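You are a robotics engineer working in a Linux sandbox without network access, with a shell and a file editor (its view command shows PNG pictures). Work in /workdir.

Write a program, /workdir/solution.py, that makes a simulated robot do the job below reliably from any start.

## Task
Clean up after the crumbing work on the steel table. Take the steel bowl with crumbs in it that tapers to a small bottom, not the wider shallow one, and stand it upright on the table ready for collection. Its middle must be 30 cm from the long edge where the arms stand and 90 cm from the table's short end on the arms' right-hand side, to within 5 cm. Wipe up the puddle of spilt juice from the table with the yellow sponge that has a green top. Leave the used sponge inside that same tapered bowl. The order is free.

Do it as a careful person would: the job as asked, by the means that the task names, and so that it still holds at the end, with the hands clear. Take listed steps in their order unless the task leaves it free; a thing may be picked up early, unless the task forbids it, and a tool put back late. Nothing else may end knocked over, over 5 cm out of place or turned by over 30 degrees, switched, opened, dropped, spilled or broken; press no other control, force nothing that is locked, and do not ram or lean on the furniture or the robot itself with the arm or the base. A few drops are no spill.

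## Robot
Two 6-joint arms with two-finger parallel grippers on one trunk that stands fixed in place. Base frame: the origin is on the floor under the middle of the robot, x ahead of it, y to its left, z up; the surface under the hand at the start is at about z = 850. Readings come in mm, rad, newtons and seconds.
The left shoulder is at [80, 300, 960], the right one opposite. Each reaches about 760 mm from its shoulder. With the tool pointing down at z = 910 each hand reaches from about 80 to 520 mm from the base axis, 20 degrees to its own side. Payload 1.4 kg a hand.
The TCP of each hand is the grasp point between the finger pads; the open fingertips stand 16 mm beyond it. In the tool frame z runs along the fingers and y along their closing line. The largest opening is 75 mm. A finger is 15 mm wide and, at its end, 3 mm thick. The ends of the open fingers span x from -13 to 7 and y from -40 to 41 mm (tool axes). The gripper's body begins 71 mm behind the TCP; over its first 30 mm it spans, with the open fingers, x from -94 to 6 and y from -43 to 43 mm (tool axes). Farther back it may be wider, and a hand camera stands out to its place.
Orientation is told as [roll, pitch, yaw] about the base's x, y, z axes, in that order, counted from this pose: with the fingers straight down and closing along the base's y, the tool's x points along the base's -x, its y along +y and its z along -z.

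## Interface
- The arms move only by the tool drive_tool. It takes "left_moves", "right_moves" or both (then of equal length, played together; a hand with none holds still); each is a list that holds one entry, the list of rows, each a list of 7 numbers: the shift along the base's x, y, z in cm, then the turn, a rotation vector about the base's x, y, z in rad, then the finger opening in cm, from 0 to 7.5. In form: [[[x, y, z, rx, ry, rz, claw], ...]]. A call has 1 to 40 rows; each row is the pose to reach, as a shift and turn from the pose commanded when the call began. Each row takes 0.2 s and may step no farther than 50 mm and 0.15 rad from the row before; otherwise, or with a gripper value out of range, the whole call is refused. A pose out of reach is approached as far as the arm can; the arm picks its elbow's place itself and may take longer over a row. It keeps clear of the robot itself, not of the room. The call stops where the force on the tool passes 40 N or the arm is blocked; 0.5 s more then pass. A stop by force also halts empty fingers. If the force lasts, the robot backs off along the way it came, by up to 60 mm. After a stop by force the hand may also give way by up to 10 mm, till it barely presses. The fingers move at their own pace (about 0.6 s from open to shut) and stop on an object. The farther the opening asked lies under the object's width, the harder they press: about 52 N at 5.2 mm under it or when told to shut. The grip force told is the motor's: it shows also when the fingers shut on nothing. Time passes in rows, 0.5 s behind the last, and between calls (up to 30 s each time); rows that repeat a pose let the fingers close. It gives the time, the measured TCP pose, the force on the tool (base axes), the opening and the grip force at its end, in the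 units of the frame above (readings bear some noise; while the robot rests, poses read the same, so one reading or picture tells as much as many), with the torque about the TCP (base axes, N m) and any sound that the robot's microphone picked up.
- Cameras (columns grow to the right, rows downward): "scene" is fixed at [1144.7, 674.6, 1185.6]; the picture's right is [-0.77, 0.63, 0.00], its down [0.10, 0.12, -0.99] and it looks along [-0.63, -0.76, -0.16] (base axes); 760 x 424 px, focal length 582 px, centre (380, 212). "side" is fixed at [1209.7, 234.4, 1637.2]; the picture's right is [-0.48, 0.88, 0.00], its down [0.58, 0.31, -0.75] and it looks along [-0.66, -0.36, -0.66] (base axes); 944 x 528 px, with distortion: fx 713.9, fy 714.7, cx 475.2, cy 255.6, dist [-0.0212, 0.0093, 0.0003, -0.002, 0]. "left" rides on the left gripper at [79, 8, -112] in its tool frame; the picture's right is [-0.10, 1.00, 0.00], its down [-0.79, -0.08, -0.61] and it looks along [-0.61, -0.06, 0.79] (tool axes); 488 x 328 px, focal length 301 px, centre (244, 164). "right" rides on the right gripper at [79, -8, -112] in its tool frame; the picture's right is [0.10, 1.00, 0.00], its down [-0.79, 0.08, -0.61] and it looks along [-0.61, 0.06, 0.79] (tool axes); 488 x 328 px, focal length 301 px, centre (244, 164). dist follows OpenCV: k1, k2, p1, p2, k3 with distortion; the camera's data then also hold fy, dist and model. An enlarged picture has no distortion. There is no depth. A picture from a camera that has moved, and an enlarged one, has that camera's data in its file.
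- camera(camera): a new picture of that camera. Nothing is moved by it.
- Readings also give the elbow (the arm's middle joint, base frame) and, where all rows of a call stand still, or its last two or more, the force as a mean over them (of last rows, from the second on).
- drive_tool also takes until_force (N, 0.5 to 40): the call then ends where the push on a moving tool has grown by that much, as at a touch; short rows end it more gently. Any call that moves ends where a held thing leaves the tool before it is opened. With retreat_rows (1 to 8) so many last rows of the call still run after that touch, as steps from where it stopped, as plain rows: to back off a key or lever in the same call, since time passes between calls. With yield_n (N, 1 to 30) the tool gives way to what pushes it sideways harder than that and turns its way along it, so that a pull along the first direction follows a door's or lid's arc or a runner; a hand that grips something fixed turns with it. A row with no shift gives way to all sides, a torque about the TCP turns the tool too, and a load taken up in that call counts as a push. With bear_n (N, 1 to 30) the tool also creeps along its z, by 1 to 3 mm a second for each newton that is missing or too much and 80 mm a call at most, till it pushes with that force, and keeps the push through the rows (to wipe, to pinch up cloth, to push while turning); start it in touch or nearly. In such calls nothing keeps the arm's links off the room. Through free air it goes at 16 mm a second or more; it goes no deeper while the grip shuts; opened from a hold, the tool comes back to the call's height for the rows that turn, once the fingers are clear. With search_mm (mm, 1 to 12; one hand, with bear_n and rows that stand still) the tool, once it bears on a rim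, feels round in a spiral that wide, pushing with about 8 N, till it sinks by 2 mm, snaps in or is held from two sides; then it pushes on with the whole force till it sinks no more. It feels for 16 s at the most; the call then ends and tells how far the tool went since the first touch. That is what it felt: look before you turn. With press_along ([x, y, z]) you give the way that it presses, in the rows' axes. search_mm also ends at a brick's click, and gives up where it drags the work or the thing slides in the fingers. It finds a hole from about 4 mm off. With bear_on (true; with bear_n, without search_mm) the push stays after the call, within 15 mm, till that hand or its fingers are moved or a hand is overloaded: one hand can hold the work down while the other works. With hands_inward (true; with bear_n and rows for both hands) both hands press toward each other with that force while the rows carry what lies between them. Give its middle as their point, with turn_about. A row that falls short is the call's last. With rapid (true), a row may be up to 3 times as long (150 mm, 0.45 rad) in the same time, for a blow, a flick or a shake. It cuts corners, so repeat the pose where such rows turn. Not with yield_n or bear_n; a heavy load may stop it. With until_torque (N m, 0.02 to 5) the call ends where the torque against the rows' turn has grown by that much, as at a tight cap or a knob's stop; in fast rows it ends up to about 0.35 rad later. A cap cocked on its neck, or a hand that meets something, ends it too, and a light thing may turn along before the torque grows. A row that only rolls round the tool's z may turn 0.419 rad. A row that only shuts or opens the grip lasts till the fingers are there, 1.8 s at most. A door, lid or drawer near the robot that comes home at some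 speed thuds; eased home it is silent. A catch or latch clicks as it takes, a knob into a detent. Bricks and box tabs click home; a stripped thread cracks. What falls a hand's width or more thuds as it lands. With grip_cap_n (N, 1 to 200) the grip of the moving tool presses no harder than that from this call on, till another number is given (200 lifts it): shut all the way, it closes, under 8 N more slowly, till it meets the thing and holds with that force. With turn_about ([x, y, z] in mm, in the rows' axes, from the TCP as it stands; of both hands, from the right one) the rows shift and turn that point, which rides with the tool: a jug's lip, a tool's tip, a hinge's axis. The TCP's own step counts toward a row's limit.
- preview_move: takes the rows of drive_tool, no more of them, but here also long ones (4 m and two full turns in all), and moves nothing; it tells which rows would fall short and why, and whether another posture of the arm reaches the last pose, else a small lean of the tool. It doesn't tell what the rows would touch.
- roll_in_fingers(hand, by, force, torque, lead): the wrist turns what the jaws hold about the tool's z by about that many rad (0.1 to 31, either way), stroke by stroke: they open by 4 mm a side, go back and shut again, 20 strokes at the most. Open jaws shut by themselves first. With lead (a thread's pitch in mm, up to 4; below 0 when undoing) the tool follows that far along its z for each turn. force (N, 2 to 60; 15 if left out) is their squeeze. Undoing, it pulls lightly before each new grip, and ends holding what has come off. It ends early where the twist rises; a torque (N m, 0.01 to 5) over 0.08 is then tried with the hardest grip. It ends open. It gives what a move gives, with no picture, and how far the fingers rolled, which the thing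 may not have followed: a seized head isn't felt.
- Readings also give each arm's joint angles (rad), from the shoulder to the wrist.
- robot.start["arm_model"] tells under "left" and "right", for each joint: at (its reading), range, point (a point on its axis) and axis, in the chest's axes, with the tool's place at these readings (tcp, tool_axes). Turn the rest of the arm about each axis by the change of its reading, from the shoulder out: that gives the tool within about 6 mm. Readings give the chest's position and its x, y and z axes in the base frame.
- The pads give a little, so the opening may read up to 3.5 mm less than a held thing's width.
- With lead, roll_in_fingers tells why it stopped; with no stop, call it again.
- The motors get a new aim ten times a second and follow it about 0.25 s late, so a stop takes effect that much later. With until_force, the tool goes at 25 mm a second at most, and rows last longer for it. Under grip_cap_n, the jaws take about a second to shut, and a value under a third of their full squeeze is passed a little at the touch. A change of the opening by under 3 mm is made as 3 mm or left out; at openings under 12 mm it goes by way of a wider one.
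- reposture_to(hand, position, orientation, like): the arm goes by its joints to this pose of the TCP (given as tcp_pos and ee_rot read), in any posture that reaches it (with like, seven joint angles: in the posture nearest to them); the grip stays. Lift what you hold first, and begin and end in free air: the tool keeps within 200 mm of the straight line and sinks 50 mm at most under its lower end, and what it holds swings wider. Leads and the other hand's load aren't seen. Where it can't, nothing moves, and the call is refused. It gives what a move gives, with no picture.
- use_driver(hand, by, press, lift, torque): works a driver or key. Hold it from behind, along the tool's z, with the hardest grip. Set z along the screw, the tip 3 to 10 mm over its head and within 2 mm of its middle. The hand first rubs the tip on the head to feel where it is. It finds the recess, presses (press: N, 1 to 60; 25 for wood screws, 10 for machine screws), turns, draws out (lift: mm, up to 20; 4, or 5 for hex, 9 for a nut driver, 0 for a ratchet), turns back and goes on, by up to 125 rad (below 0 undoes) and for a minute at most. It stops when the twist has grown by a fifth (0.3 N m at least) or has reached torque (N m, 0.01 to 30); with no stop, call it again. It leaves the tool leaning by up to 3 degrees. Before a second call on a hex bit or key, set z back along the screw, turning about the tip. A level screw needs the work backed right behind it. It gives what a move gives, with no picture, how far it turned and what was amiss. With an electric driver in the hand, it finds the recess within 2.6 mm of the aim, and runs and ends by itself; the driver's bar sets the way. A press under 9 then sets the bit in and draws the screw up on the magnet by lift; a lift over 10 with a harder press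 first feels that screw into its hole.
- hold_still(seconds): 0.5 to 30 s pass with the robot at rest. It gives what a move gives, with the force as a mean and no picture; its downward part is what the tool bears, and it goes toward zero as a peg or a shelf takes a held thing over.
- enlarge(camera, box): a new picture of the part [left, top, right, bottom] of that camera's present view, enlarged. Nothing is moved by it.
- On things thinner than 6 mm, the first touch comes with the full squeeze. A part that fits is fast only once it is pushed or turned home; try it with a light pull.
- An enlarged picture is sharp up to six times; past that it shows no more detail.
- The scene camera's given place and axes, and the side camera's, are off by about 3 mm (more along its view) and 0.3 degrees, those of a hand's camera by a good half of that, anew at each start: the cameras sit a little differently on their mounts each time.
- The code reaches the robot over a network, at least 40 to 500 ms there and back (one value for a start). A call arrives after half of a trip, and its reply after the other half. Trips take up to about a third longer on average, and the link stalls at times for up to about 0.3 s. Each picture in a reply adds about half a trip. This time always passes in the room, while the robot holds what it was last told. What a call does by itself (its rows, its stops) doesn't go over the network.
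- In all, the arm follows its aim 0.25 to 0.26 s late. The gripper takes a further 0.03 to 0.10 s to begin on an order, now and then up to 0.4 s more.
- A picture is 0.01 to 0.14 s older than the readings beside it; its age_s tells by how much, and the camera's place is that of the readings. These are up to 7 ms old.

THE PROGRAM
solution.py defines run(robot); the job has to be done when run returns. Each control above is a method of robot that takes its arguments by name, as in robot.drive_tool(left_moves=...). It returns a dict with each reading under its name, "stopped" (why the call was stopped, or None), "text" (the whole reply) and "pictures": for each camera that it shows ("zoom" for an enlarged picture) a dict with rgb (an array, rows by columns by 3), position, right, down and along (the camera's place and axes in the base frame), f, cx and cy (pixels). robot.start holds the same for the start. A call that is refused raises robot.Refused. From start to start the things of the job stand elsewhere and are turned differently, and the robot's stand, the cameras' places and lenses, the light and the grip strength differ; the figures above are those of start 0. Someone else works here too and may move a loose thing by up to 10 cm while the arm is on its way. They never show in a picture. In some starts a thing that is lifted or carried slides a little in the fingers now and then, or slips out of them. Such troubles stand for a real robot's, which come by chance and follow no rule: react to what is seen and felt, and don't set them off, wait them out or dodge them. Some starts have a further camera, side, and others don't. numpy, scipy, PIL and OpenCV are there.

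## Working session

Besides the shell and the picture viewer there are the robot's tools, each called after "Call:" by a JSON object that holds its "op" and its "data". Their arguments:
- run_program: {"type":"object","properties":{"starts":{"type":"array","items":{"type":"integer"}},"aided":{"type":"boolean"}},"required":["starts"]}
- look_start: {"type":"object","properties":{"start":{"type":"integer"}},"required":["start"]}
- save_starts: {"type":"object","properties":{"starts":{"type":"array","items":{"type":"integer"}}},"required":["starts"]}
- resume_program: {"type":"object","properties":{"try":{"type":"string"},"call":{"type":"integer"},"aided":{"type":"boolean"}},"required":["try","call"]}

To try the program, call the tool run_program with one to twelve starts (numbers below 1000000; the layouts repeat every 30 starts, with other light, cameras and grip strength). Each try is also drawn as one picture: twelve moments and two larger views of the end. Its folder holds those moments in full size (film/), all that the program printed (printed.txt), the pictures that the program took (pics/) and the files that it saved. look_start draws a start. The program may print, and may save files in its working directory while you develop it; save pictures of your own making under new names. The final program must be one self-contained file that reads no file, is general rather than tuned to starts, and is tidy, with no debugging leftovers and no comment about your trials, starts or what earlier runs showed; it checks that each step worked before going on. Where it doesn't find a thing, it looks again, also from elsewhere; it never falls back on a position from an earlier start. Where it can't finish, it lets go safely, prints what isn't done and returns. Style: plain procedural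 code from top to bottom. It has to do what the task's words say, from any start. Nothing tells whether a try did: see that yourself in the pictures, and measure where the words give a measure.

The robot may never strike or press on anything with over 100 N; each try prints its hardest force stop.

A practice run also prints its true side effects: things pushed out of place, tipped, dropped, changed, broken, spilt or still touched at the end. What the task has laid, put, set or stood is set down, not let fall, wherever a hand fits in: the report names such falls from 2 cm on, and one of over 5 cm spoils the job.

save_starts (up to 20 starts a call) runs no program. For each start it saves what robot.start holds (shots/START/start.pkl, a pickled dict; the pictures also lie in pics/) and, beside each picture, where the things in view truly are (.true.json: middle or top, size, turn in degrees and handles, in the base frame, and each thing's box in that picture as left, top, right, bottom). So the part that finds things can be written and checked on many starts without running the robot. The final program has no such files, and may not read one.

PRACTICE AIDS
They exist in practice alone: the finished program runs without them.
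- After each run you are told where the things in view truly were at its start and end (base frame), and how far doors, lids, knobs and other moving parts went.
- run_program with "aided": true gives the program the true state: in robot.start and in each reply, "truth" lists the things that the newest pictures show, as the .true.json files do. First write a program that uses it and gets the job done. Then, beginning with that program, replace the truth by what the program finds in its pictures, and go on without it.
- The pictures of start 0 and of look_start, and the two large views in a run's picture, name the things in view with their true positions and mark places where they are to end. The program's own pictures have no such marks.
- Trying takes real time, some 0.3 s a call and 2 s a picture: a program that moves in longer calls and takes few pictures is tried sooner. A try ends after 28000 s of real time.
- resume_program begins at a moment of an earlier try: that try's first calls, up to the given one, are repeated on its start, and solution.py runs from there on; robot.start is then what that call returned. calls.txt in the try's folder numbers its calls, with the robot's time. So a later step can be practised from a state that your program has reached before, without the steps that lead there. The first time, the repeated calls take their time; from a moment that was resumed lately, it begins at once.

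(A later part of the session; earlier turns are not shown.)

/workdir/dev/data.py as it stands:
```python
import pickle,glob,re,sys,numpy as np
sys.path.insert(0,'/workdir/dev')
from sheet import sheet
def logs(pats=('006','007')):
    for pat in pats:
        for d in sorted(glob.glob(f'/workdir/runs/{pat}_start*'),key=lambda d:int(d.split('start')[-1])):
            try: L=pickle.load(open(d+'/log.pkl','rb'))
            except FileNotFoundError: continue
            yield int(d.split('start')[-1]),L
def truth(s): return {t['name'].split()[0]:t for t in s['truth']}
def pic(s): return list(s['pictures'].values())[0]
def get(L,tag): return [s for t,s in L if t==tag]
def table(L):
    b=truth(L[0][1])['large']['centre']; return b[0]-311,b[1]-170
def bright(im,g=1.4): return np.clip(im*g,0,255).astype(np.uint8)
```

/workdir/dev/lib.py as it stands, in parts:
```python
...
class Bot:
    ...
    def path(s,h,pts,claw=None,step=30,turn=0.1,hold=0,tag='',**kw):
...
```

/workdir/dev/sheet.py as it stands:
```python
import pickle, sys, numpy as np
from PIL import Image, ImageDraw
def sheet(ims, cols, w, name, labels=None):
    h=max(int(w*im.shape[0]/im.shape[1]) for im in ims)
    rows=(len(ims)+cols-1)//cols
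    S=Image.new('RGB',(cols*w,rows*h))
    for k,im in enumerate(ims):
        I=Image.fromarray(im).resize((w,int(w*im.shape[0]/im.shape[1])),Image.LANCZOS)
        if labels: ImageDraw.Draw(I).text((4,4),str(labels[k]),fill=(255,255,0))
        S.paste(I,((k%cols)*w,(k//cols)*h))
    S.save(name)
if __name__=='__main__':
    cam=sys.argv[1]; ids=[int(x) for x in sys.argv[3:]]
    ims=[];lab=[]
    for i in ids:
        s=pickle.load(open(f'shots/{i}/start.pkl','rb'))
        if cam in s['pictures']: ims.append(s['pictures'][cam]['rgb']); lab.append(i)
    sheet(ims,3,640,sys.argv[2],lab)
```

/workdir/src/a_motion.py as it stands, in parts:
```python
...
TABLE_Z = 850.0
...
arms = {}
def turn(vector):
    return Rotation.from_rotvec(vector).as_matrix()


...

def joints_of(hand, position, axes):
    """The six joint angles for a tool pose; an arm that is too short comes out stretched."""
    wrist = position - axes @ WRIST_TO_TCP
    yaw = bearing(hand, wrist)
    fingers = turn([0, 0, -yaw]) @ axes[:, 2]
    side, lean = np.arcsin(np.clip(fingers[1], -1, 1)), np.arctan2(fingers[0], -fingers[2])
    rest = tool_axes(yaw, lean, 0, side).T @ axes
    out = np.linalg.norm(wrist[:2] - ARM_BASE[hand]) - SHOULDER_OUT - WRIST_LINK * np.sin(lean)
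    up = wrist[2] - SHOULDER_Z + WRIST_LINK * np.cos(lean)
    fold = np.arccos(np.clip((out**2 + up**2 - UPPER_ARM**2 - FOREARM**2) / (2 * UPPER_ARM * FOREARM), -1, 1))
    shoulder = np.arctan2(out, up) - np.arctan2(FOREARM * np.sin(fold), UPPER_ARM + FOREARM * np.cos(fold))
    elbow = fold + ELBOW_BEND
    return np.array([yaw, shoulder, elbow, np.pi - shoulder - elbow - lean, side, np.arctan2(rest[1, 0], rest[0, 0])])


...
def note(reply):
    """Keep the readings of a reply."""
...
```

View /workdir/view/a.png

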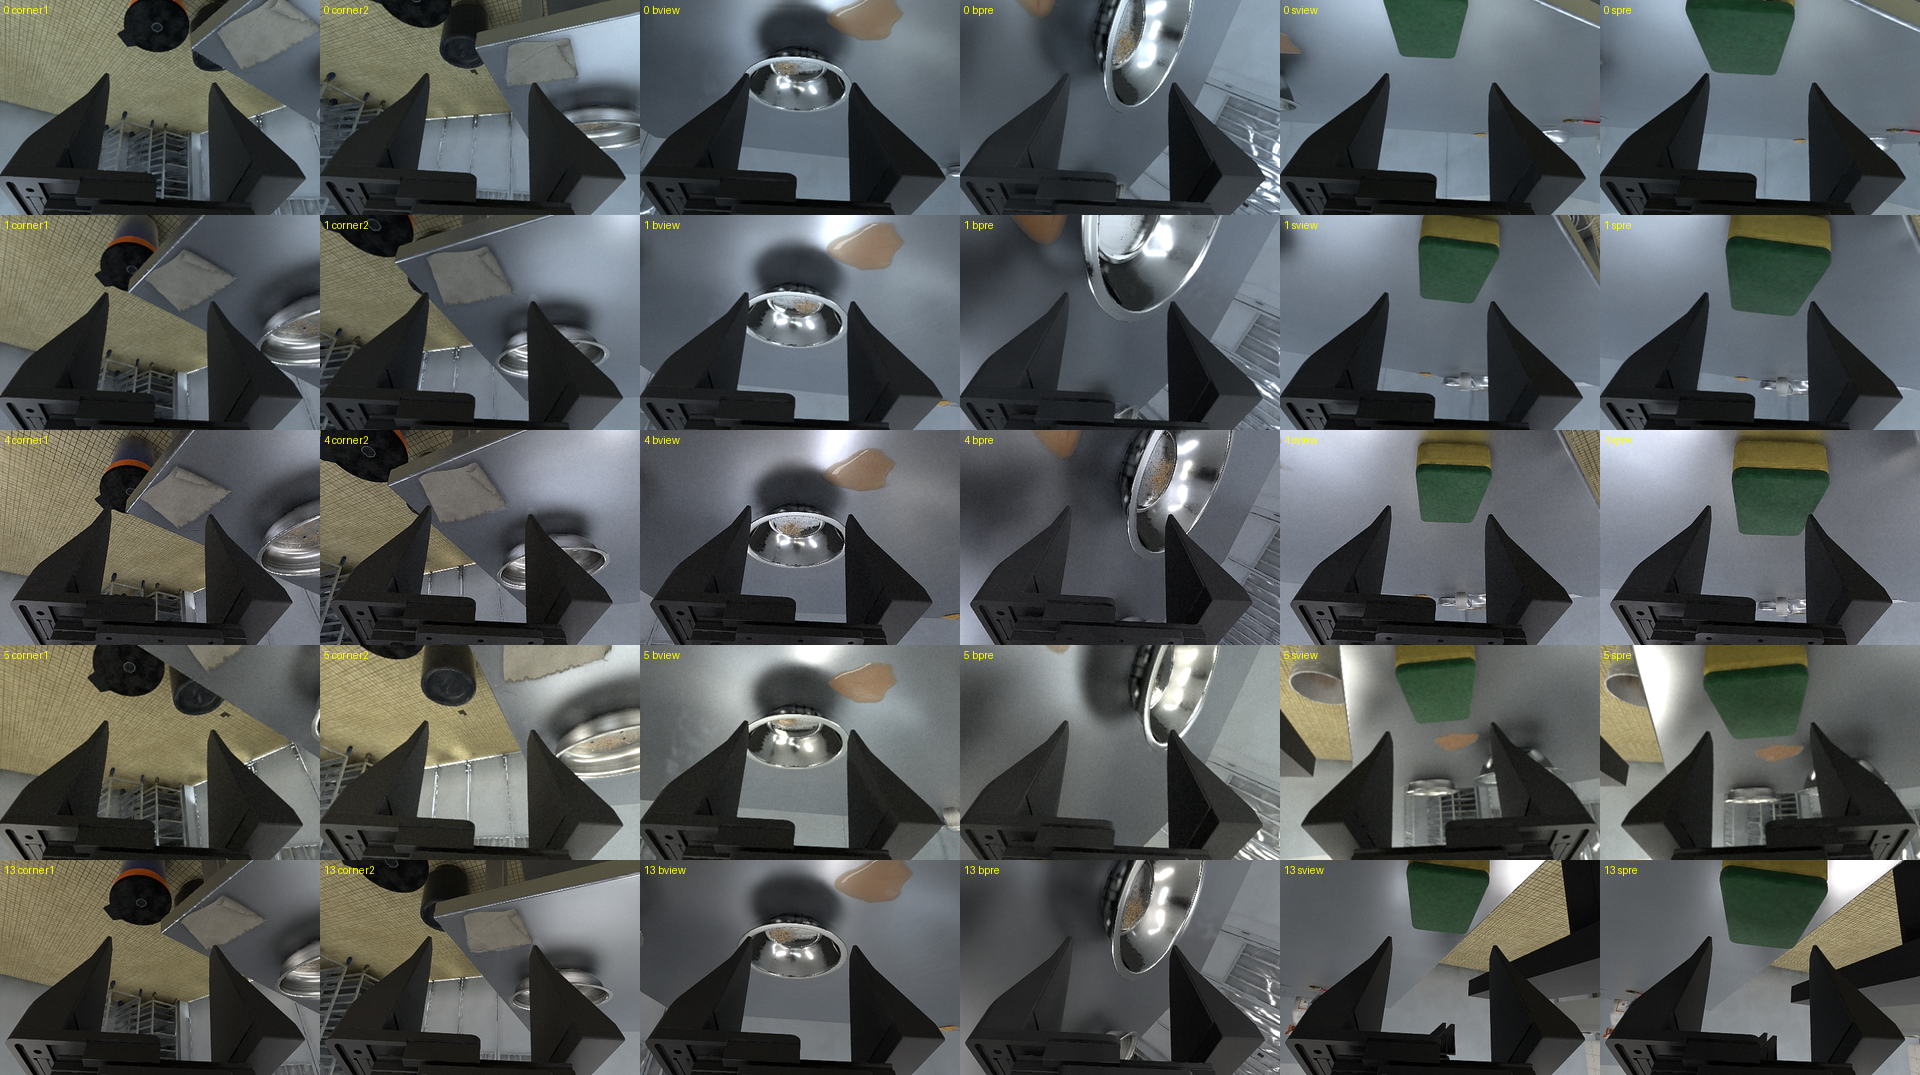

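```bash
cd /workdir; cat > src/b_vision.py <<'E'


# Cameras. A view's error is six numbers: how far its pivot truly lies from where it is read, and
# how far it is truly turned about that pivot. A hand camera's pivot is the TCP.

HAND_SLACK = np.array([5.0, 5.0, 5.0, 0.05, 0.05, 0.05])
FIXED_SLACK = np.array([3.0, 3.0, 3.0, 0.005, 0.005, 0.005])
chance = np.random.default_rng(0)


def make_view(picture, hand=None):
    view = dict(picture, error=np.zeros(6), hand=hand, free=np.ones(picture["rgb"].shape[:2], bool),
                slack=HAND_SLACK if hand else FIXED_SLACK,
                pivot=arms[hand]["position"] if hand else np.array(picture["position"]))
    if hand:
        view["axes"] = arms[hand]["axes"]
        gap = arms[hand]["width"] / 2
        finger = np.array([(x, gap + y, z) for x, y, z in [
            (-14, -2, 18), (9, -2, 18), (-14, 5, 18), (9, 5, 18), (9, -2, -60), (9, 27, -45), (9, 29, -72),
            (-94, -2, -55), (-94, 14, -55), (-45, -2, -18)]])
        body = np.array([(x, y, z) for x in (-94, 8) for y in (-70, 70) for z in (-58, -85)])
        for part in (finger, finger * [1, -1, 1], body):
            view["free"] &= ~silhouette(view, view["pivot"] + part @ view["axes"].T, 3)
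    return view


def project(view, points, error=None):
    """Array coordinates (column, row) of points; with a stack of errors, points is a stack of sets."""
    error = view["error"] if error is None else error
    if np.any(error):
        points = view["pivot"] + (points - view["pivot"] - error[..., None, :3]) @ turn(error[..., 3:])
    seen = (points - view["position"]) @ np.array([view["right"], view["down"], view["along"]]).T
    depth = np.maximum(seen[..., 2], 1e-3)
    x, y = np.clip(seen[..., 0] / depth, -9, 9), np.clip(seen[..., 1] / depth, -9, 9)
    if "dist" in view:
        k1, k2, p1, p2, k3 = view["dist"]
        r = x * x + y * y
        bend = 1 + r * (k1 + r * (k2 + r * k3))
        x, y = x * bend + 2 * p1 * x * y + p2 * (r + 2 * x * x), y * bend + p1 * (r + 2 * y * y) + 2 * p2 * x * y
    pixels = np.stack([view["cx"] - 0.5 + view["f"] * x, view["cy"] - 0.5 + view.get("fy", view["f"]) * y], -1)
    return np.clip(pixels, -8000, 8000)


def eye(view):
    return view["pivot"] + view["error"][:3] + turn(view["error"][3:]) @ (view["position"] - view["pivot"])


def unproject(view, pixels, height):
    """Where the rays through these pixels meet the level plane at that height."""
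    lens = np.array([[view["f"], 0, view["cx"] - 0.5], [0, view.get("fy", view["f"]), view["cy"] - 0.5], [0, 0, 1]])
    flat = cv2.undistortPoints(np.array(pixels, float).reshape(-1, 1, 2), lens, np.array(view.get("dist", np.zeros(5))))[:, 0]
    rays = (flat[:, :1] * view["right"] + flat[:, 1:] * view["down"] + view["along"]) @ turn(view["error"][3:]).T
    return eye(view) + rays * (height - eye(view)[2]) / np.minimum(rays[:, 2:], -1e-3)


def sample(image, pixels):
    """Bilinear values of an image at pixels, zero outside it."""
    flat = pixels.reshape(-1, 2).astype(np.float32)
    padded = np.zeros((-(-len(flat) // 1000) * 1000, 2), np.float32)
    padded[:len(flat)] = flat
    values = cv2.remap(image.astype(np.float32, copy=False), padded.reshape(-1, 1000, 2), None, cv2.INTER_LINEAR)
    return values.reshape(len(padded), -1)[:len(flat)].reshape(pixels.shape[:-1] + image.shape[2:])


def silhouette(view, points, grow=0):
    mask = np.zeros(view["rgb"].shape[:2], np.uint8)
    cv2.fillConvexPoly(mask, cv2.convexHull(np.round(project(view, points)).astype(np.int32)), 1)
    return cv2.dilate(mask, np.ones((2 * grow + 1, 2 * grow + 1), np.uint8)) > 0


def edge_field(view, blur):
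    """Edge strength (0 to 1) times the doubled angle of the edge, so that its polarity drops out."""
    fields = view.setdefault("edges", {})
    if not fields:
        shade = cv2.GaussianBlur(np.log(view["rgb"].mean(2, dtype=np.float32) + 12), (0, 0), 0.8)
        gy, gx = np.gradient(shade)
        size = np.hypot(gx, gy) + 1e-6
        floor = 0.012 + 2 * np.percentile(size, 30)
        strength = (size / np.hypot(cv2.dilate(size, np.ones((3, 3), np.uint8)), floor)) ** 3 * view["free"]
        fields[0] = np.dstack([gx * gx - gy * gy, 2 * gx * gy]) * (strength / size**2)[..., None].astype(np.float32)
    if blur not in fields:
        fields[blur] = cv2.GaussianBlur(fields[0], (0, 0), blur) * np.sqrt(1 + blur**2)
    return fields[blur]


def edge_support(view, outline, blur):
    """How well each point of closed outlines (pixels, on the last but one axis) lies along an edge."""
    along = np.roll(outline, -1, -2) - np.roll(outline, 1, -2)
    x, y = along[..., 0], along[..., 1]
    field = sample(edge_field(view, blur), outline)
    return (field[..., 0] * (y * y - x * x) - field[..., 1] * 2 * x * y) / (x * x + y * y + 1e-9)


def climb(score, start, spread, rounds=8, count=300):
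    """Maximise a score of many parameter sets at once by drawing them ever closer round the best."""
    best, middle, scatter = start, start, spread if np.ndim(spread) == 2 else np.diag(np.square(spread))
    for _ in range(rounds):
        tries = np.vstack([best, chance.multivariate_normal(middle, scatter, count, check_valid="ignore")])
        top = tries[np.argsort(-score(tries))[:count // 8]]
        scatter = 0.25 * scatter + 0.75 * (top - middle).T @ (top - middle) / len(top)
        best, middle = top[0], top.mean(0)
    return best, scatter


# The bowls

RIM_RADIUS, RIM_HEIGHT, MOUTH_RADIUS, FOOT_RADIUS = 104.0, 60.5, 92.0, 57.0
TAPERED = [(RIM_RADIUS, RIM_HEIGHT), (MOUTH_RADIUS, RIM_HEIGHT)]
SHALLOW = [(115.0, 50.5), (106.0, 50.5)]


def circles(shape, count=64):
    angles = np.arange(count) * 2 * np.pi / count
    return np.array([np.stack([r * np.cos(angles), r * np.sin(angles), np.full(count, TABLE_Z + h)], 1) for r, h in shape])


def rim_error(guess):
    """A guess is x, y of the bowl and the view's error in height and attitude."""
    zero = np.zeros(guess.shape[:-1] + (1,))
    return np.concatenate([zero, zero, guess[..., 2:], zero], -1)


def rim_pixels(view, guesses, shape, count):
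    points = circles(shape, count).reshape(-1, 3) + guesses[:, None, :3] * [1, 1, 0]
    return project(view, points, rim_error(guesses)).reshape(len(guesses), len(shape), count, 2)


def rim_score(view, guesses, shape, blur, count=64):
    support = edge_support(view, rim_pixels(view, guesses, shape, count), blur).mean((1, 2))
    return support - 0.006 * np.square(guesses[:, 2:] / view["slack"][2:5]).sum(1)


def find_rim(view, low, high, shape=TAPERED):
    """The best match for a bowl's flange with its middle between the corners low and high."""
    count = int(np.clip(np.prod(np.subtract(high, low)) / (3 if view["hand"] else 12), 4000, 60000))
    guesses = np.hstack([chance.uniform(low, high, (count, 2)), chance.normal(0, view["slack"][2:5], (count, 3))])
    blur = 4 if view["hand"] else 2
    scores = np.concatenate([rim_score(view, part, shape, blur, 20) for part in np.array_split(guesses, count // 4000)])
    found = []
    for _ in range(6):
        guess, scatter = guesses[np.argmax(scores)], np.r_[8, 8, view["slack"][2:5] * 0.5]
        scores[np.linalg.norm(guesses[:, :2] - guess[:2], axis=1) < 15] = -9
        for softness in (blur, blur / 2, 0):
            guess, scatter = climb(lambda tries: rim_score(view, tries, shape, softness, 48), guess, scatter, 6, 200)
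            scatter = scatter * 3
        found.append(guess)
    guess = found[np.argmax(rim_score(view, np.array(found), shape, 0, 160))]
    guess, _ = climb(lambda tries: rim_score(view, tries, shape, 0, 160), guess, np.r_[1, 1, view["slack"][2:5] * 0.15])
    pixels = rim_pixels(view, guess[None], shape, 160)[0]
    visible = sample(view["free"], pixels) > 0.5
    return {"middle": np.append(guess[:2], TABLE_Z), "error": rim_error(guess), "visible": visible.mean(),
            "match": edge_support(view, pixels, 0)[visible].sum() / max(visible.sum(), 1)}
E
cat >> dev/data.py <<'E'
import types,time,cv2
def load(*parts):
    m=types.ModuleType('sol'); exec(compile(''.join(open(p).read() for p in sorted(glob.glob('/workdir/src/[a-z]_*.py')) if not parts or p.split('/')[-1][0] in parts),'sol','exec'),m.__dict__); return m
def view_of(m,s,cam=None):
    for h in ('left','right'): m.arms.setdefault(h,{})
    m.note(s); cam=cam or list(s['pictures'])[0]
    hand=cam if cam in('left','right') else None
    if cam=='zoom' and s['call'][1]['camera'] in ('left','right'): hand=s['call'][1]['camera']
    return m.make_view(s['pictures'][cam],hand)
def dots(im,px,c=(255,0,0),k=1):
    for u,v in np.reshape(px,(-1,2)):
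        if 0<=u*k<im.shape[1] and 0<=v*k<im.shape[0]: cv2.circle(im,(int((u+.5)*k),int((v+.5)*k)),1,c,-1)
np.set_printoptions(precision=1,suppress=True,linewidth=200)
E
cat > dev/t_rim.py <<'E'
import sys; sys.path.insert(0,'dev')
from data import *
m=load('a','b'); ims=[];lab=[]
for st,L in logs():
    out=[]
    for tag in ('scene','scene2','bview','bpre'):
        s=get(L,tag)[0]; v=view_of(m,s); B=np.array(truth(s)['tapered']['centre'][:2]); t0=time.time()
        r=m.find_rim(v,(300,-600),(900,400)) if tag!='bpre' else m.find_rim(v,B-35,B+35)
        out.append(f"{tag} {r['middle'][:2]-B} z{r['error'][2]:.1f} {np.degrees(r['error'][3:5])} m{r['match']:.2f} v{r['visible']:.2f} {time.time()-t0:.1f}s")
        if tag=='bpre':
            im=bright(cv2.resize(v['rgb'],None,fx=2,fy=2)); v['error']=r['error']; dots(im,m.project(v,m.circles(m.TAPERED).reshape(-1,3)+r['middle']*[1,1,0]),k=2)
            im[cv2.resize(v['free'].astype(np.uint8),None,fx=2,fy=2)==0,2]+=50
            ims.append(im);lab.append(st)
    print(st,' | '.join(out))
sheet(ims[:12],4,480,'view/a.png',lab)
E
python3 dev/t_rim.py
```

```text
0 scene [ 0.6 -5.3] z0.8 [0.1 0.2] m0.40 v1.00 0.4s | scene2 [ 0.1 -6.5] z1.2 [0.1 0.2] m0.41 v1.00 0.4s | bview [-3.7  2.6] z7.9 [ 0.8 -3.9] m0.50 v0.69 0.5s | bpre [-3.3 10.2] z9.7 [ 1.3 -5. ] m0.41 v0.65 0.3s
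1 scene [3.7 0.2] z-1.5 [-0.2 -0.3] m0.42 v1.00 0.4s | scene2 [3.1 0.2] z-0.4 [-0.1 -0.4] m0.43 v1.00 0.4s | bview [-1.5  2.8] z-3.7 [-1.   2.8] m0.48 v0.61 0.4s | bpre [ 1.1 -2.3] z-5.3 [-0.3  2.9] m0.45 v0.48 0.3s
2 scene [-0.9  1.6] z1.9 [-0.1  0. ] m0.47 v1.00 0.5s | scene2 [-1.1  1.2] z1.6 [-0.1  0. ] m0.51 v1.00 0.5s | bview [-2.   0.7] z2.6 [-0.3 -0.1] m0.50 v0.65 0.5s | bpre [-1.1  2.3] z0.4 [-1.7  0.6] m0.43 v0.58 0.3s
3 scene [  14.5 -369.6] z0.1 [0.2 0.3] m0.29 v1.00 0.5s | scene2 [  14.2 -370. ] z0.6 [0.2 0.3] m0.29 v1.00 0.5s | bview [-3.1  5.2] z-1.0 [2.  0.9] m0.48 v0.64 0.4s | bpre [0.5 5.4] z2.9 [1.2 1.6] m0.41 v0.58 0.2s
4 scene [-2.6 -6.4] z-0.1 [0.1 0. ] m0.35 v1.00 0.3s | scene2 [-2.6 -6.4] z0.2 [ 0.1 -0. ] m0.35 v1.00 0.3s | bview [ 0.6 14. ] z-5.1 [1.2 4.4] m0.45 v0.61 0.3s | bpre [0.5 3.8] z-6.6 [2.1 4.6] m0.39 v0.55 0.2s
5 scene [1.9 0.5] z2.5 [-0.2  0.2] m0.48 v1.00 0.3s | scene2 [ 2.  -0.2] z2.9 [-0.2  0.1] m0.49 v1.00 0.3s | bview [0.5 6.1] z3.7 [2.2 0.7] m0.47 v0.66 0.3s | bpre [6.8 2.9] z5.3 [ 3.3 -0.2] m0.56 v0.52 0.2s
6 scene [  59.6 -238.2] z1.4 [-0.3  0.2] m0.32 v1.00 0.3s | scene2 [  69.9 -237.1] z0.5 [-0.1  0. ] m0.33 v1.00 0.3s | bview [-0.4  2.2] z2.8 [-0.2  0.5] m0.53 v0.64 0.3s | bpre [4.6 3. ] z4.0 [-0.1  1.5] m0.43 v0.59 0.2s
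7 scene [ -16.2 -351.1] z-0.9 [0.3 0.1] m0.32 v1.00 0.3s | scene2 [ -16.6 -351.9] z-0.9 [0.3 0.1] m0.31 v1.00 0.4s | bview [66.3 23.2] z-4.0 [ 1.2 -1.2] m0.32 v0.80 0.3s | bpre [0.7 1.3] z-4.2 [1.8 3.2] m0.43 v0.58 0.2s
8 scene [  18.1 -340.9] z-1.0 [ 0.1 -0.2] m0.31 v1.00 0.3s | scene2 [   5.5 -361.8] z-0.0 [0.  0.4] m0.32 v1.00 0.3s | bview [ 1.9 -6. ] z-1.6 [-1.2  2.9] m0.46 v0.67 0.4s | bpre [  2.3 -11.4] z-2.1 [-0.   4.9] m0.39 v0.61 0.2s
9 scene [  -2.7 -386.3] z-0.1 [0.1 0.1] m0.32 v1.00 0.4s | scene2 [  -2.7 -386.9] z-0.3 [0.1 0.1] m0.32 v1.00 0.3s | bview [-1.9 -2.9] z-1.8 [-1.6  0.5] m0.51 v0.62 0.4s | bpre [ 1.9 -5.1] z-0.1 [-2.   1.1] m0.46 v0.61 0.2s
10 scene [11.4 -2.2] z-1.1 [-0.1 -0.3] m0.41 v1.00 0.4s | scene2 [11.8 -2.2] z-0.2 [-0.1 -0.4] m0.38 v1.00 0.4s | bview [-0.3 -3.8] z3.2 [-0.1  0.3] m0.45 v0.68 0.4s | bpre [ 6.5 -6.3] z3.4 [-1.   0.7] m0.38 v0.62 0.2s
11 scene [-1.4 -2.2] z-1.1 [ 0.2 -0.2] m0.38 v1.00 0.4s | scene2 [-1.3 -3.2] z-1.5 [ 0.1 -0.1] m0.37 v1.00 0.4s | bview [  0.5 -10.8] z11.9 [-0.  -5.7] m0.45 v0.82 0.4s | bpre [-5.1  5.1] z9.1 [-0.3 -7.9] m0.39 v0.66 0.2s
12 scene [-1.2 -1.4] z1.3 [-0.2 -0.2] m0.48 v1.00 0.4s | scene2 [-3.2 -2.6] z1.2 [-0.3 -0.1] m0.44 v1.00 0.4s | bview [-0.9  5.9] z4.7 [ 2.5 -0.2] m0.49 v0.69 0.4s | bpre [-0.9  7.9] z4.7 [ 3.2 -1. ] m0.46 v0.57 0.2s
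13 scene [   0.  -344.2] z-0.5 [ 0.2 -0.1] m0.29 v1.00 0.3s | scene2 [  -3.1 -349.6] z-0.3 [ 0.1 -0. ] m0.28 v1.00 0.3s | bview [ 0.5 -1.4] z4.5 [ 0.2 -1.6] m0.49 v0.68 0.3s | bpre [-4.3  3.5] z0.0 [-0.8 -2. ] m0.44 v0.59 0.2s
14 scene [   7.2 -357.9] z-0.9 [0.2 0.2] m0.33 v1.00 0.3s | scene2 [   5.3 -367.6] z0.1 [0. 0.] m0.31 v1.00 0.3s | bview [3.2 0.8] z2.3 [-0.7  0.4] m0.47 v0.64 0.3s | bpre [ 5.7 -1.7] z4.7 [-0.8  1.1] m0.41 v0.61 0.2s
15 scene [  12.2 -354.1] z-2.1 [ 0.2 -0.3] m0.34 v1.00 0.3s | scene2 [  12.7 -352.8] z-2.9 [ 0.2 -0.2] m0.34 v1.00 0.4s | bview [ 3.  -3.5] z4.5 [0.9 0.8] m0.47 v0.68 0.3s | bpre [ 5.7 -4.6] z2.8 [0.4 0.3] m0.42 v0.60 0.2s
16 scene [  34.2 -378.8] z0.4 [-0.1  0.2] m0.36 v1.00 0.3s | scene2 [ 9.3 -0.7] z2.1 [-0.1  0.1] m0.37 v1.00 0.3s | bview [5.3 0.9] z0.4 [0.3 2.7] m0.46 v0.68 0.4s | bpre [ 2.2 -7.6] z-2.0 [1.  3.4] m0.38 v0.63 0.2s
17 scene [-1.5 -6. ] z-0.8 [0.2 0. ] m0.40 v1.00 0.3s | scene2 [-1.2 -5.6] z-1.0 [0.2 0. ] m0.40 v1.00 0.3s | bview [0.5 7.7] z2.2 [2.5 1.6] m0.46 v0.65 0.4s | bpre [2.6 1.9] z0.7 [2.7 1.1] m0.39 v0.58 0.2s
```

View /workdir/view/a.png

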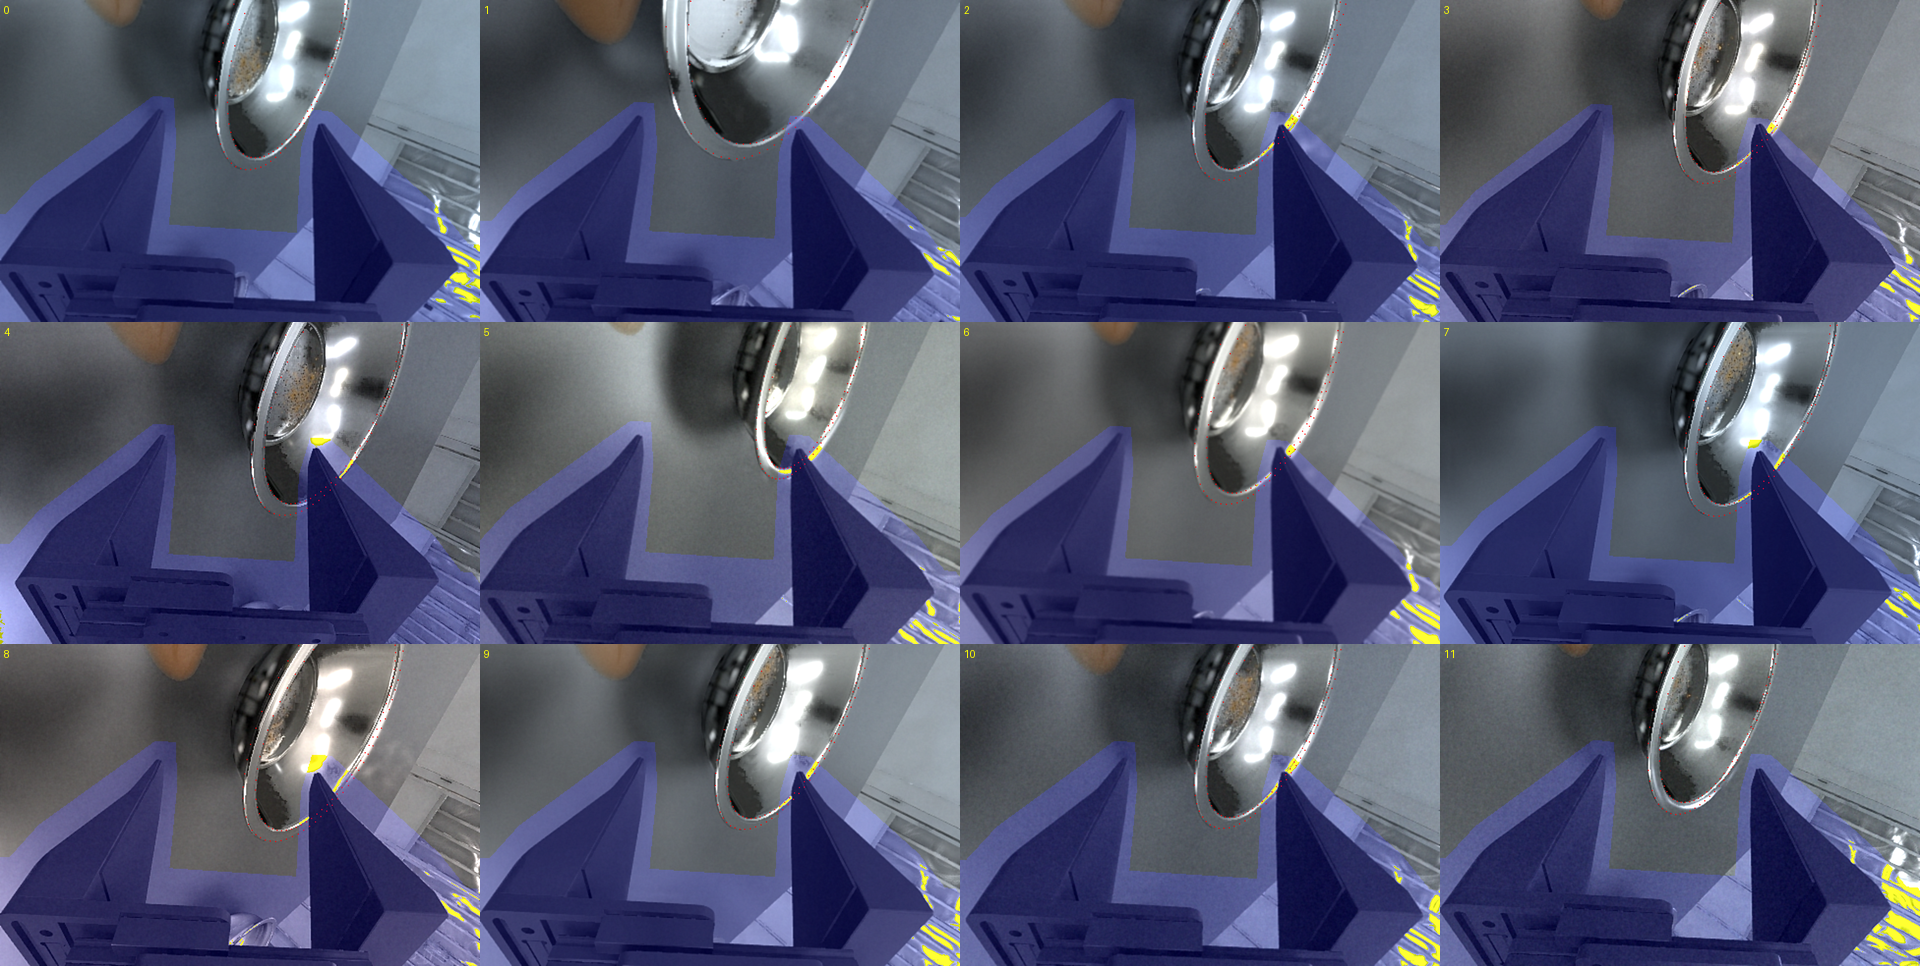

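```bash
cd /workdir && ls -la . src dev runs && cat src/a_motion.py
```

```text
.:
total 48
drwxr-xr-x  9 agent agent  4096 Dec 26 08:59 .
drwxr-xr-x 22 root  root   4096 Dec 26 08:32 ..
drwxr-xr-x  3 agent agent  4096 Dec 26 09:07 dev
drwxr-xr-x  2 agent agent  4096 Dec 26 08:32 pics
drwxr-xr-x 26 agent agent  4096 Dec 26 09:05 runs
drwxr-xr-x 22 agent agent  4096 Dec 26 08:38 shots
-rw-r--r--  1 agent agent 10764 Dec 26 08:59 solution.py
drwxr-xr-x  2 agent agent  4096 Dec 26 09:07 src
drwxr-xr-x  3 agent agent  4096 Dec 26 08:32 start0
drwxr-xr-x  2 agent agent  4096 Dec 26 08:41 view

dev:
total 60
drwxr-xr-x 3 agent agent 4096 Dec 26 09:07 .
drwxr-xr-x 9 agent agent 4096 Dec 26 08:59 ..
drwxr-xr-x 2 agent agent 4096 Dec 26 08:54 __pycache__
-rw-r--r-- 1 agent agent 2590 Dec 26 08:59 collect.py
-rw-r--r-- 1 agent agent 1519 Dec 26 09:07 data.py
-rw-r--r-- 1 agent agent 1164 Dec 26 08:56 fr.py
-rw-r--r-- 1 agent agent 1586 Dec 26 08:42 kin.py
-rw-r--r-- 1 agent agent 4272 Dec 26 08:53 lib.py
-rw-r--r-- 1 agent agent 1076 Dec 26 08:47 ov.py
-rw-r--r-- 1 agent agent  533 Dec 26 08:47 pics.py
-rw-r--r-- 1 agent agent  795 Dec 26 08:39 sheet.py
-rw-r--r-- 1 agent agent 1214 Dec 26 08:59 spy.py
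-rw-r--r-- 1 agent agent  714 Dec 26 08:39 summ.py
-rw-r--r-- 1 agent agent  898 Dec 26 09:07 t_rim.py

runs:
total 104
drwxr-xr-x 26 agent agent 4096 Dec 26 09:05 .
drwxr-xr-x  9 agent agent 4096 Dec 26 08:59 ..
drwxr-xr-x  4 agent agent 4096 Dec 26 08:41 002_start1
drwxr-xr-x  4 agent agent 4096 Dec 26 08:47 003_start1
drwxr-xr-x  4 agent agent 4096 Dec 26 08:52 004_start1
drwxr-xr-x  4 agent agent 4096 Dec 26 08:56 005_start1
drwxr-xr-x  4 agent agent 4096 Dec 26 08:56 005_start2
drwxr-xr-x  4 agent agent 4096 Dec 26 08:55 005_start3
drwxr-xr-x  4 agent agent 4096 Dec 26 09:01 006_start0
drwxr-xr-x  4 agent agent 4096 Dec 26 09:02 006_start1
drwxr-xr-x  4 agent agent 4096 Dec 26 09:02 006_start2
drwxr-xr-x  4 agent agent 4096 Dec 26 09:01 006_start3
drwxr-xr-x  4 agent agent 4096 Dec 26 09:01 006_start4
drwxr-xr-x  4 agent agent 4096 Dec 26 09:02 006_start5
drwxr-xr-x  4 agent agent 4096 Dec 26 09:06 007_start10
drwxr-xr-x  4 agent agent 4096 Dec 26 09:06 007_start11
drwxr-xr-x  4 agent agent 4096 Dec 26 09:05 007_start12
drwxr-xr-x  4 agent agent 4096 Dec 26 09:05 007_start13
drwxr-xr-x  4 agent agent 4096 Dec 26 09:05 007_start14
drwxr-xr-x  4 agent agent 4096 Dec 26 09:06 007_start15
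drwxr-xr-x  4 agent agent 4096 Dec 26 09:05 007_start16
drwxr-xr-x  4 agent agent 4096 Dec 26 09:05 007_start17
drwxr-xr-x  4 agent agent 4096 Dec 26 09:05 007_start6
drwxr-xr-x  4 agent agent 4096 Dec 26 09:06 007_start7
drwxr-xr-x  4 agent agent 4096 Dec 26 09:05 007_start8
drwxr-xr-x  4 agent agent 4096 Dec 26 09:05 007_start9

src:
total 24
drwxr-xr-x 2 agent agent 4096 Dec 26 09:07 .
drwxr-xr-x 9 agent agent 4096 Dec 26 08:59 ..
-rw-r--r-- 1 agent agent 6960 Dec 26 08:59 a_motion.py
-rw-r--r-- 1 agent agent 7906 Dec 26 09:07 b_vision.py
import cv2
import numpy as np
from scipy import ndimage, optimize
from scipy.spatial.transform import Rotation

TABLE_Z = 850.0
UP = np.array([0.0, 0.0, 1.0])
TOOL_DOWN = np.diag([-1.0, 1.0, -1.0])
ARM_BASE = {"left": np.array([60.0, 300.0]), "right": np.array([60.0, -300.0])}
SHOULDER_OUT, SHOULDER_Z = 20.0, 960.0
UPPER_ARM, FOREARM, WRIST_LINK, ELBOW_BEND = 264.0, 252.2, 73.7, 0.2402
WRIST_TO_TCP = np.array([44.5, 0.0, 166.5])
JOINT_LOW = np.array([-2.4, -1.0, 0.55, -1.48, -1.4, -2.0])
JOINT_HIGH = np.array([2.4, 1.9, 2.75, 1.5, 1.4, 2.0])
JOINT_LAG = np.array([0.0035, 0.0105, 0.007, 0.0075, 0.0065, 0.006])
OPEN = 75.0

arms = {}


def turn(vector):
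    return Rotation.from_rotvec(vector).as_matrix()


def turn_between(start, end):
    return Rotation.from_matrix(end @ start.T).as_rotvec()


def heading(yaw):
    return np.array([np.cos(yaw), np.sin(yaw), 0.0])


def bearing(hand, point):
    x, y = point[:2] - ARM_BASE[hand]
    return np.arctan2(y, x)


def tool_axes(yaw, lean, roll=0.0, side=0.0):
    """Axes of a tool whose fingers lean from straight down towards the heading yaw."""
    return Rotation.from_euler("ZYX", [yaw, -lean, side]).as_matrix() @ TOOL_DOWN @ turn([0, 0, roll])


def joints_of(hand, position, axes):
    """The six joint angles for a tool pose; an arm that is too short comes out stretched."""
    wrist = position - axes @ WRIST_TO_TCP
    yaw = bearing(hand, wrist)
    fingers = turn([0, 0, -yaw]) @ axes[:, 2]
    side, lean = np.arcsin(np.clip(fingers[1], -1, 1)), np.arctan2(fingers[0], -fingers[2])
    rest = tool_axes(yaw, lean, 0, side).T @ axes
    out = np.linalg.norm(wrist[:2] - ARM_BASE[hand]) - SHOULDER_OUT - WRIST_LINK * np.sin(lean)
    up = wrist[2] - SHOULDER_Z + WRIST_LINK * np.cos(lean)
    fold = np.arccos(np.clip((out**2 + up**2 - UPPER_ARM**2 - FOREARM**2) / (2 * UPPER_ARM * FOREARM), -1, 1))
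    shoulder = np.arctan2(out, up) - np.arctan2(FOREARM * np.sin(fold), UPPER_ARM + FOREARM * np.cos(fold))
    elbow = fold + ELBOW_BEND
    return np.array([yaw, shoulder, elbow, np.pi - shoulder - elbow - lean, side, np.arctan2(rest[1, 0], rest[0, 0])])


def pose_of(hand, joints):
    yaw, shoulder, elbow, pitch, side, roll = joints
    fore, lean = shoulder + elbow - ELBOW_BEND, np.pi - shoulder - elbow - pitch
    out = SHOULDER_OUT + UPPER_ARM * np.sin(shoulder) + FOREARM * np.sin(fore) + WRIST_LINK * np.sin(lean)
    up = SHOULDER_Z + UPPER_ARM * np.cos(shoulder) + FOREARM * np.cos(fore) - WRIST_LINK * np.cos(lean)
    axes = tool_axes(yaw, lean, roll, side)
    return np.append(ARM_BASE[hand], up) + out * heading(yaw) + axes @ WRIST_TO_TCP, axes


def reaches(hand, position, axes):
    joints = joints_of(hand, position, axes)
    return bool(np.all(joints > JOINT_LOW) and np.all(joints < JOINT_HIGH))


def note(reply):
    """Keep the readings of a reply."""
    for hand, arm in arms.items():
        if hand + "_tcp_pos" in reply:
            arm["position"] = np.array(reply[hand + "_tcp_pos"], float)
            arm["axes"] = Rotation.from_euler("xyz", reply[hand + "_ee_rot"]).as_matrix() @ TOOL_DOWN
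            arm["width"] = reply[hand + "_width"]
            arm["squeeze"] = reply[hand + "_gripper_force"]
            arm["angles"] = list(reply[hand + "_joint angles"])
    return reply


def send(robot, hand, aims, **options):
    """Command the poses one row each; False if the robot ended the move early."""
    arm = arms[hand]
    poses = [arm["aim"]]
    for position, axes in aims:
        last_position, last_axes = poses[-1]
        swing = turn_between(last_axes, axes)
        steps = int(max(np.linalg.norm(position - last_position) / 48, np.linalg.norm(swing) / 0.145)) + 1
        poses += [(last_position + (position - last_position) * k / steps, turn(swing * k / steps) @ last_axes)
                  for k in range(1, steps + 1)]
    for first in range(1, len(poses), 40):
        origin, origin_axes = poses[first - 1]
        part = poses[first:first + 40]
        rows = [[*((p - origin) / 10).tolist(), *turn_between(origin_axes, a).tolist(), arm["claw"] / 10] for p, a in part]
        reply = note(robot.drive_tool(**{hand + "_moves": [rows]}, **options))
        arm["aim"] = part[-1]
        if reply["stopped"] or "out of reach" in reply["text"]:
            arm["aim"], arm["aim known"] = (arm["position"], arm["axes"]), False
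            return False
    return True


def move(robot, hand, *poses, pace=35.0, offset=(0, 0, 0)):
    """Take the tool through the poses on straight lines, aiming each joint ahead by its friction lag."""
    start = arms[hand]["position"]
    previous = begin = joints_of(hand, start, arms[hand]["axes"])
    push, aims = np.zeros(6), []
    for position, axes in poses:
        end = joints_of(hand, position, axes)
        steps = int(max(np.linalg.norm(position - start) / pace, np.abs(end - begin).max() / 0.11)) + 2
        for k in range(1, steps + 1):
            share = k / steps - 0.6 * np.sin(2 * np.pi * k / steps) / (2 * np.pi)
            joints = begin + share * (end - begin)
            on_line = (start + share * (position - start), pose_of(hand, joints)[1])
            if reaches(hand, *on_line):
                joints = joints_of(hand, *on_line)
            push = np.clip(push + (joints - previous) / 0.003, -1, 1)
            aim, aim_axes = pose_of(hand, joints + push * JOINT_LAG)
            aims.append((aim + offset, aim_axes))
            previous = joints
        start, begin = position, end
    return send(robot, hand, aims)


def settle(robot, hand, position, axes, within=1.5, pace=35.0):
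    """Move to a pose and correct what the readings show to be left over."""
    offset = np.zeros(3)
    for _ in range(4):
        if not move(robot, hand, (position, axes), pace=pace, offset=offset):
            return False
        miss = position - arms[hand]["position"]
        if np.linalg.norm(miss) < within:
            break
        offset += 0.7 * miss
    return True


def set_claw(robot, hand, opening, **options):
    arms[hand]["claw"] = opening
    return send(robot, hand, [arms[hand]["aim"]] * 3, **options)


def find_aim(robot, hand):
    """Make the commanded pose known again by naming it outright; the hand is in free air."""
    arm = arms[hand]
    position, axes = pose_of(hand, np.clip(joints_of(hand, arm["position"], arm["axes"]), JOINT_LOW, JOINT_HIGH))
    try:
        note(robot.reposture_to(hand=hand, position=position.tolist(), like=arm["angles"],
                                orientation=Rotation.from_matrix(axes @ TOOL_DOWN).as_euler("xyz").tolist()))
        arm["aim"], arm["aim known"] = (position, axes), True
    except robot.Refused:
        pass


def wake(robot):
    for hand in ARM_BASE:
        arms[hand] = {"claw": OPEN, "aim known": False}
    note(robot.start if "left_tcp_pos" in robot.start else robot.hold_still(seconds=0.5))
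    for arm in arms.values():
        arm["aim"] = (arm["position"], arm["axes"])
```

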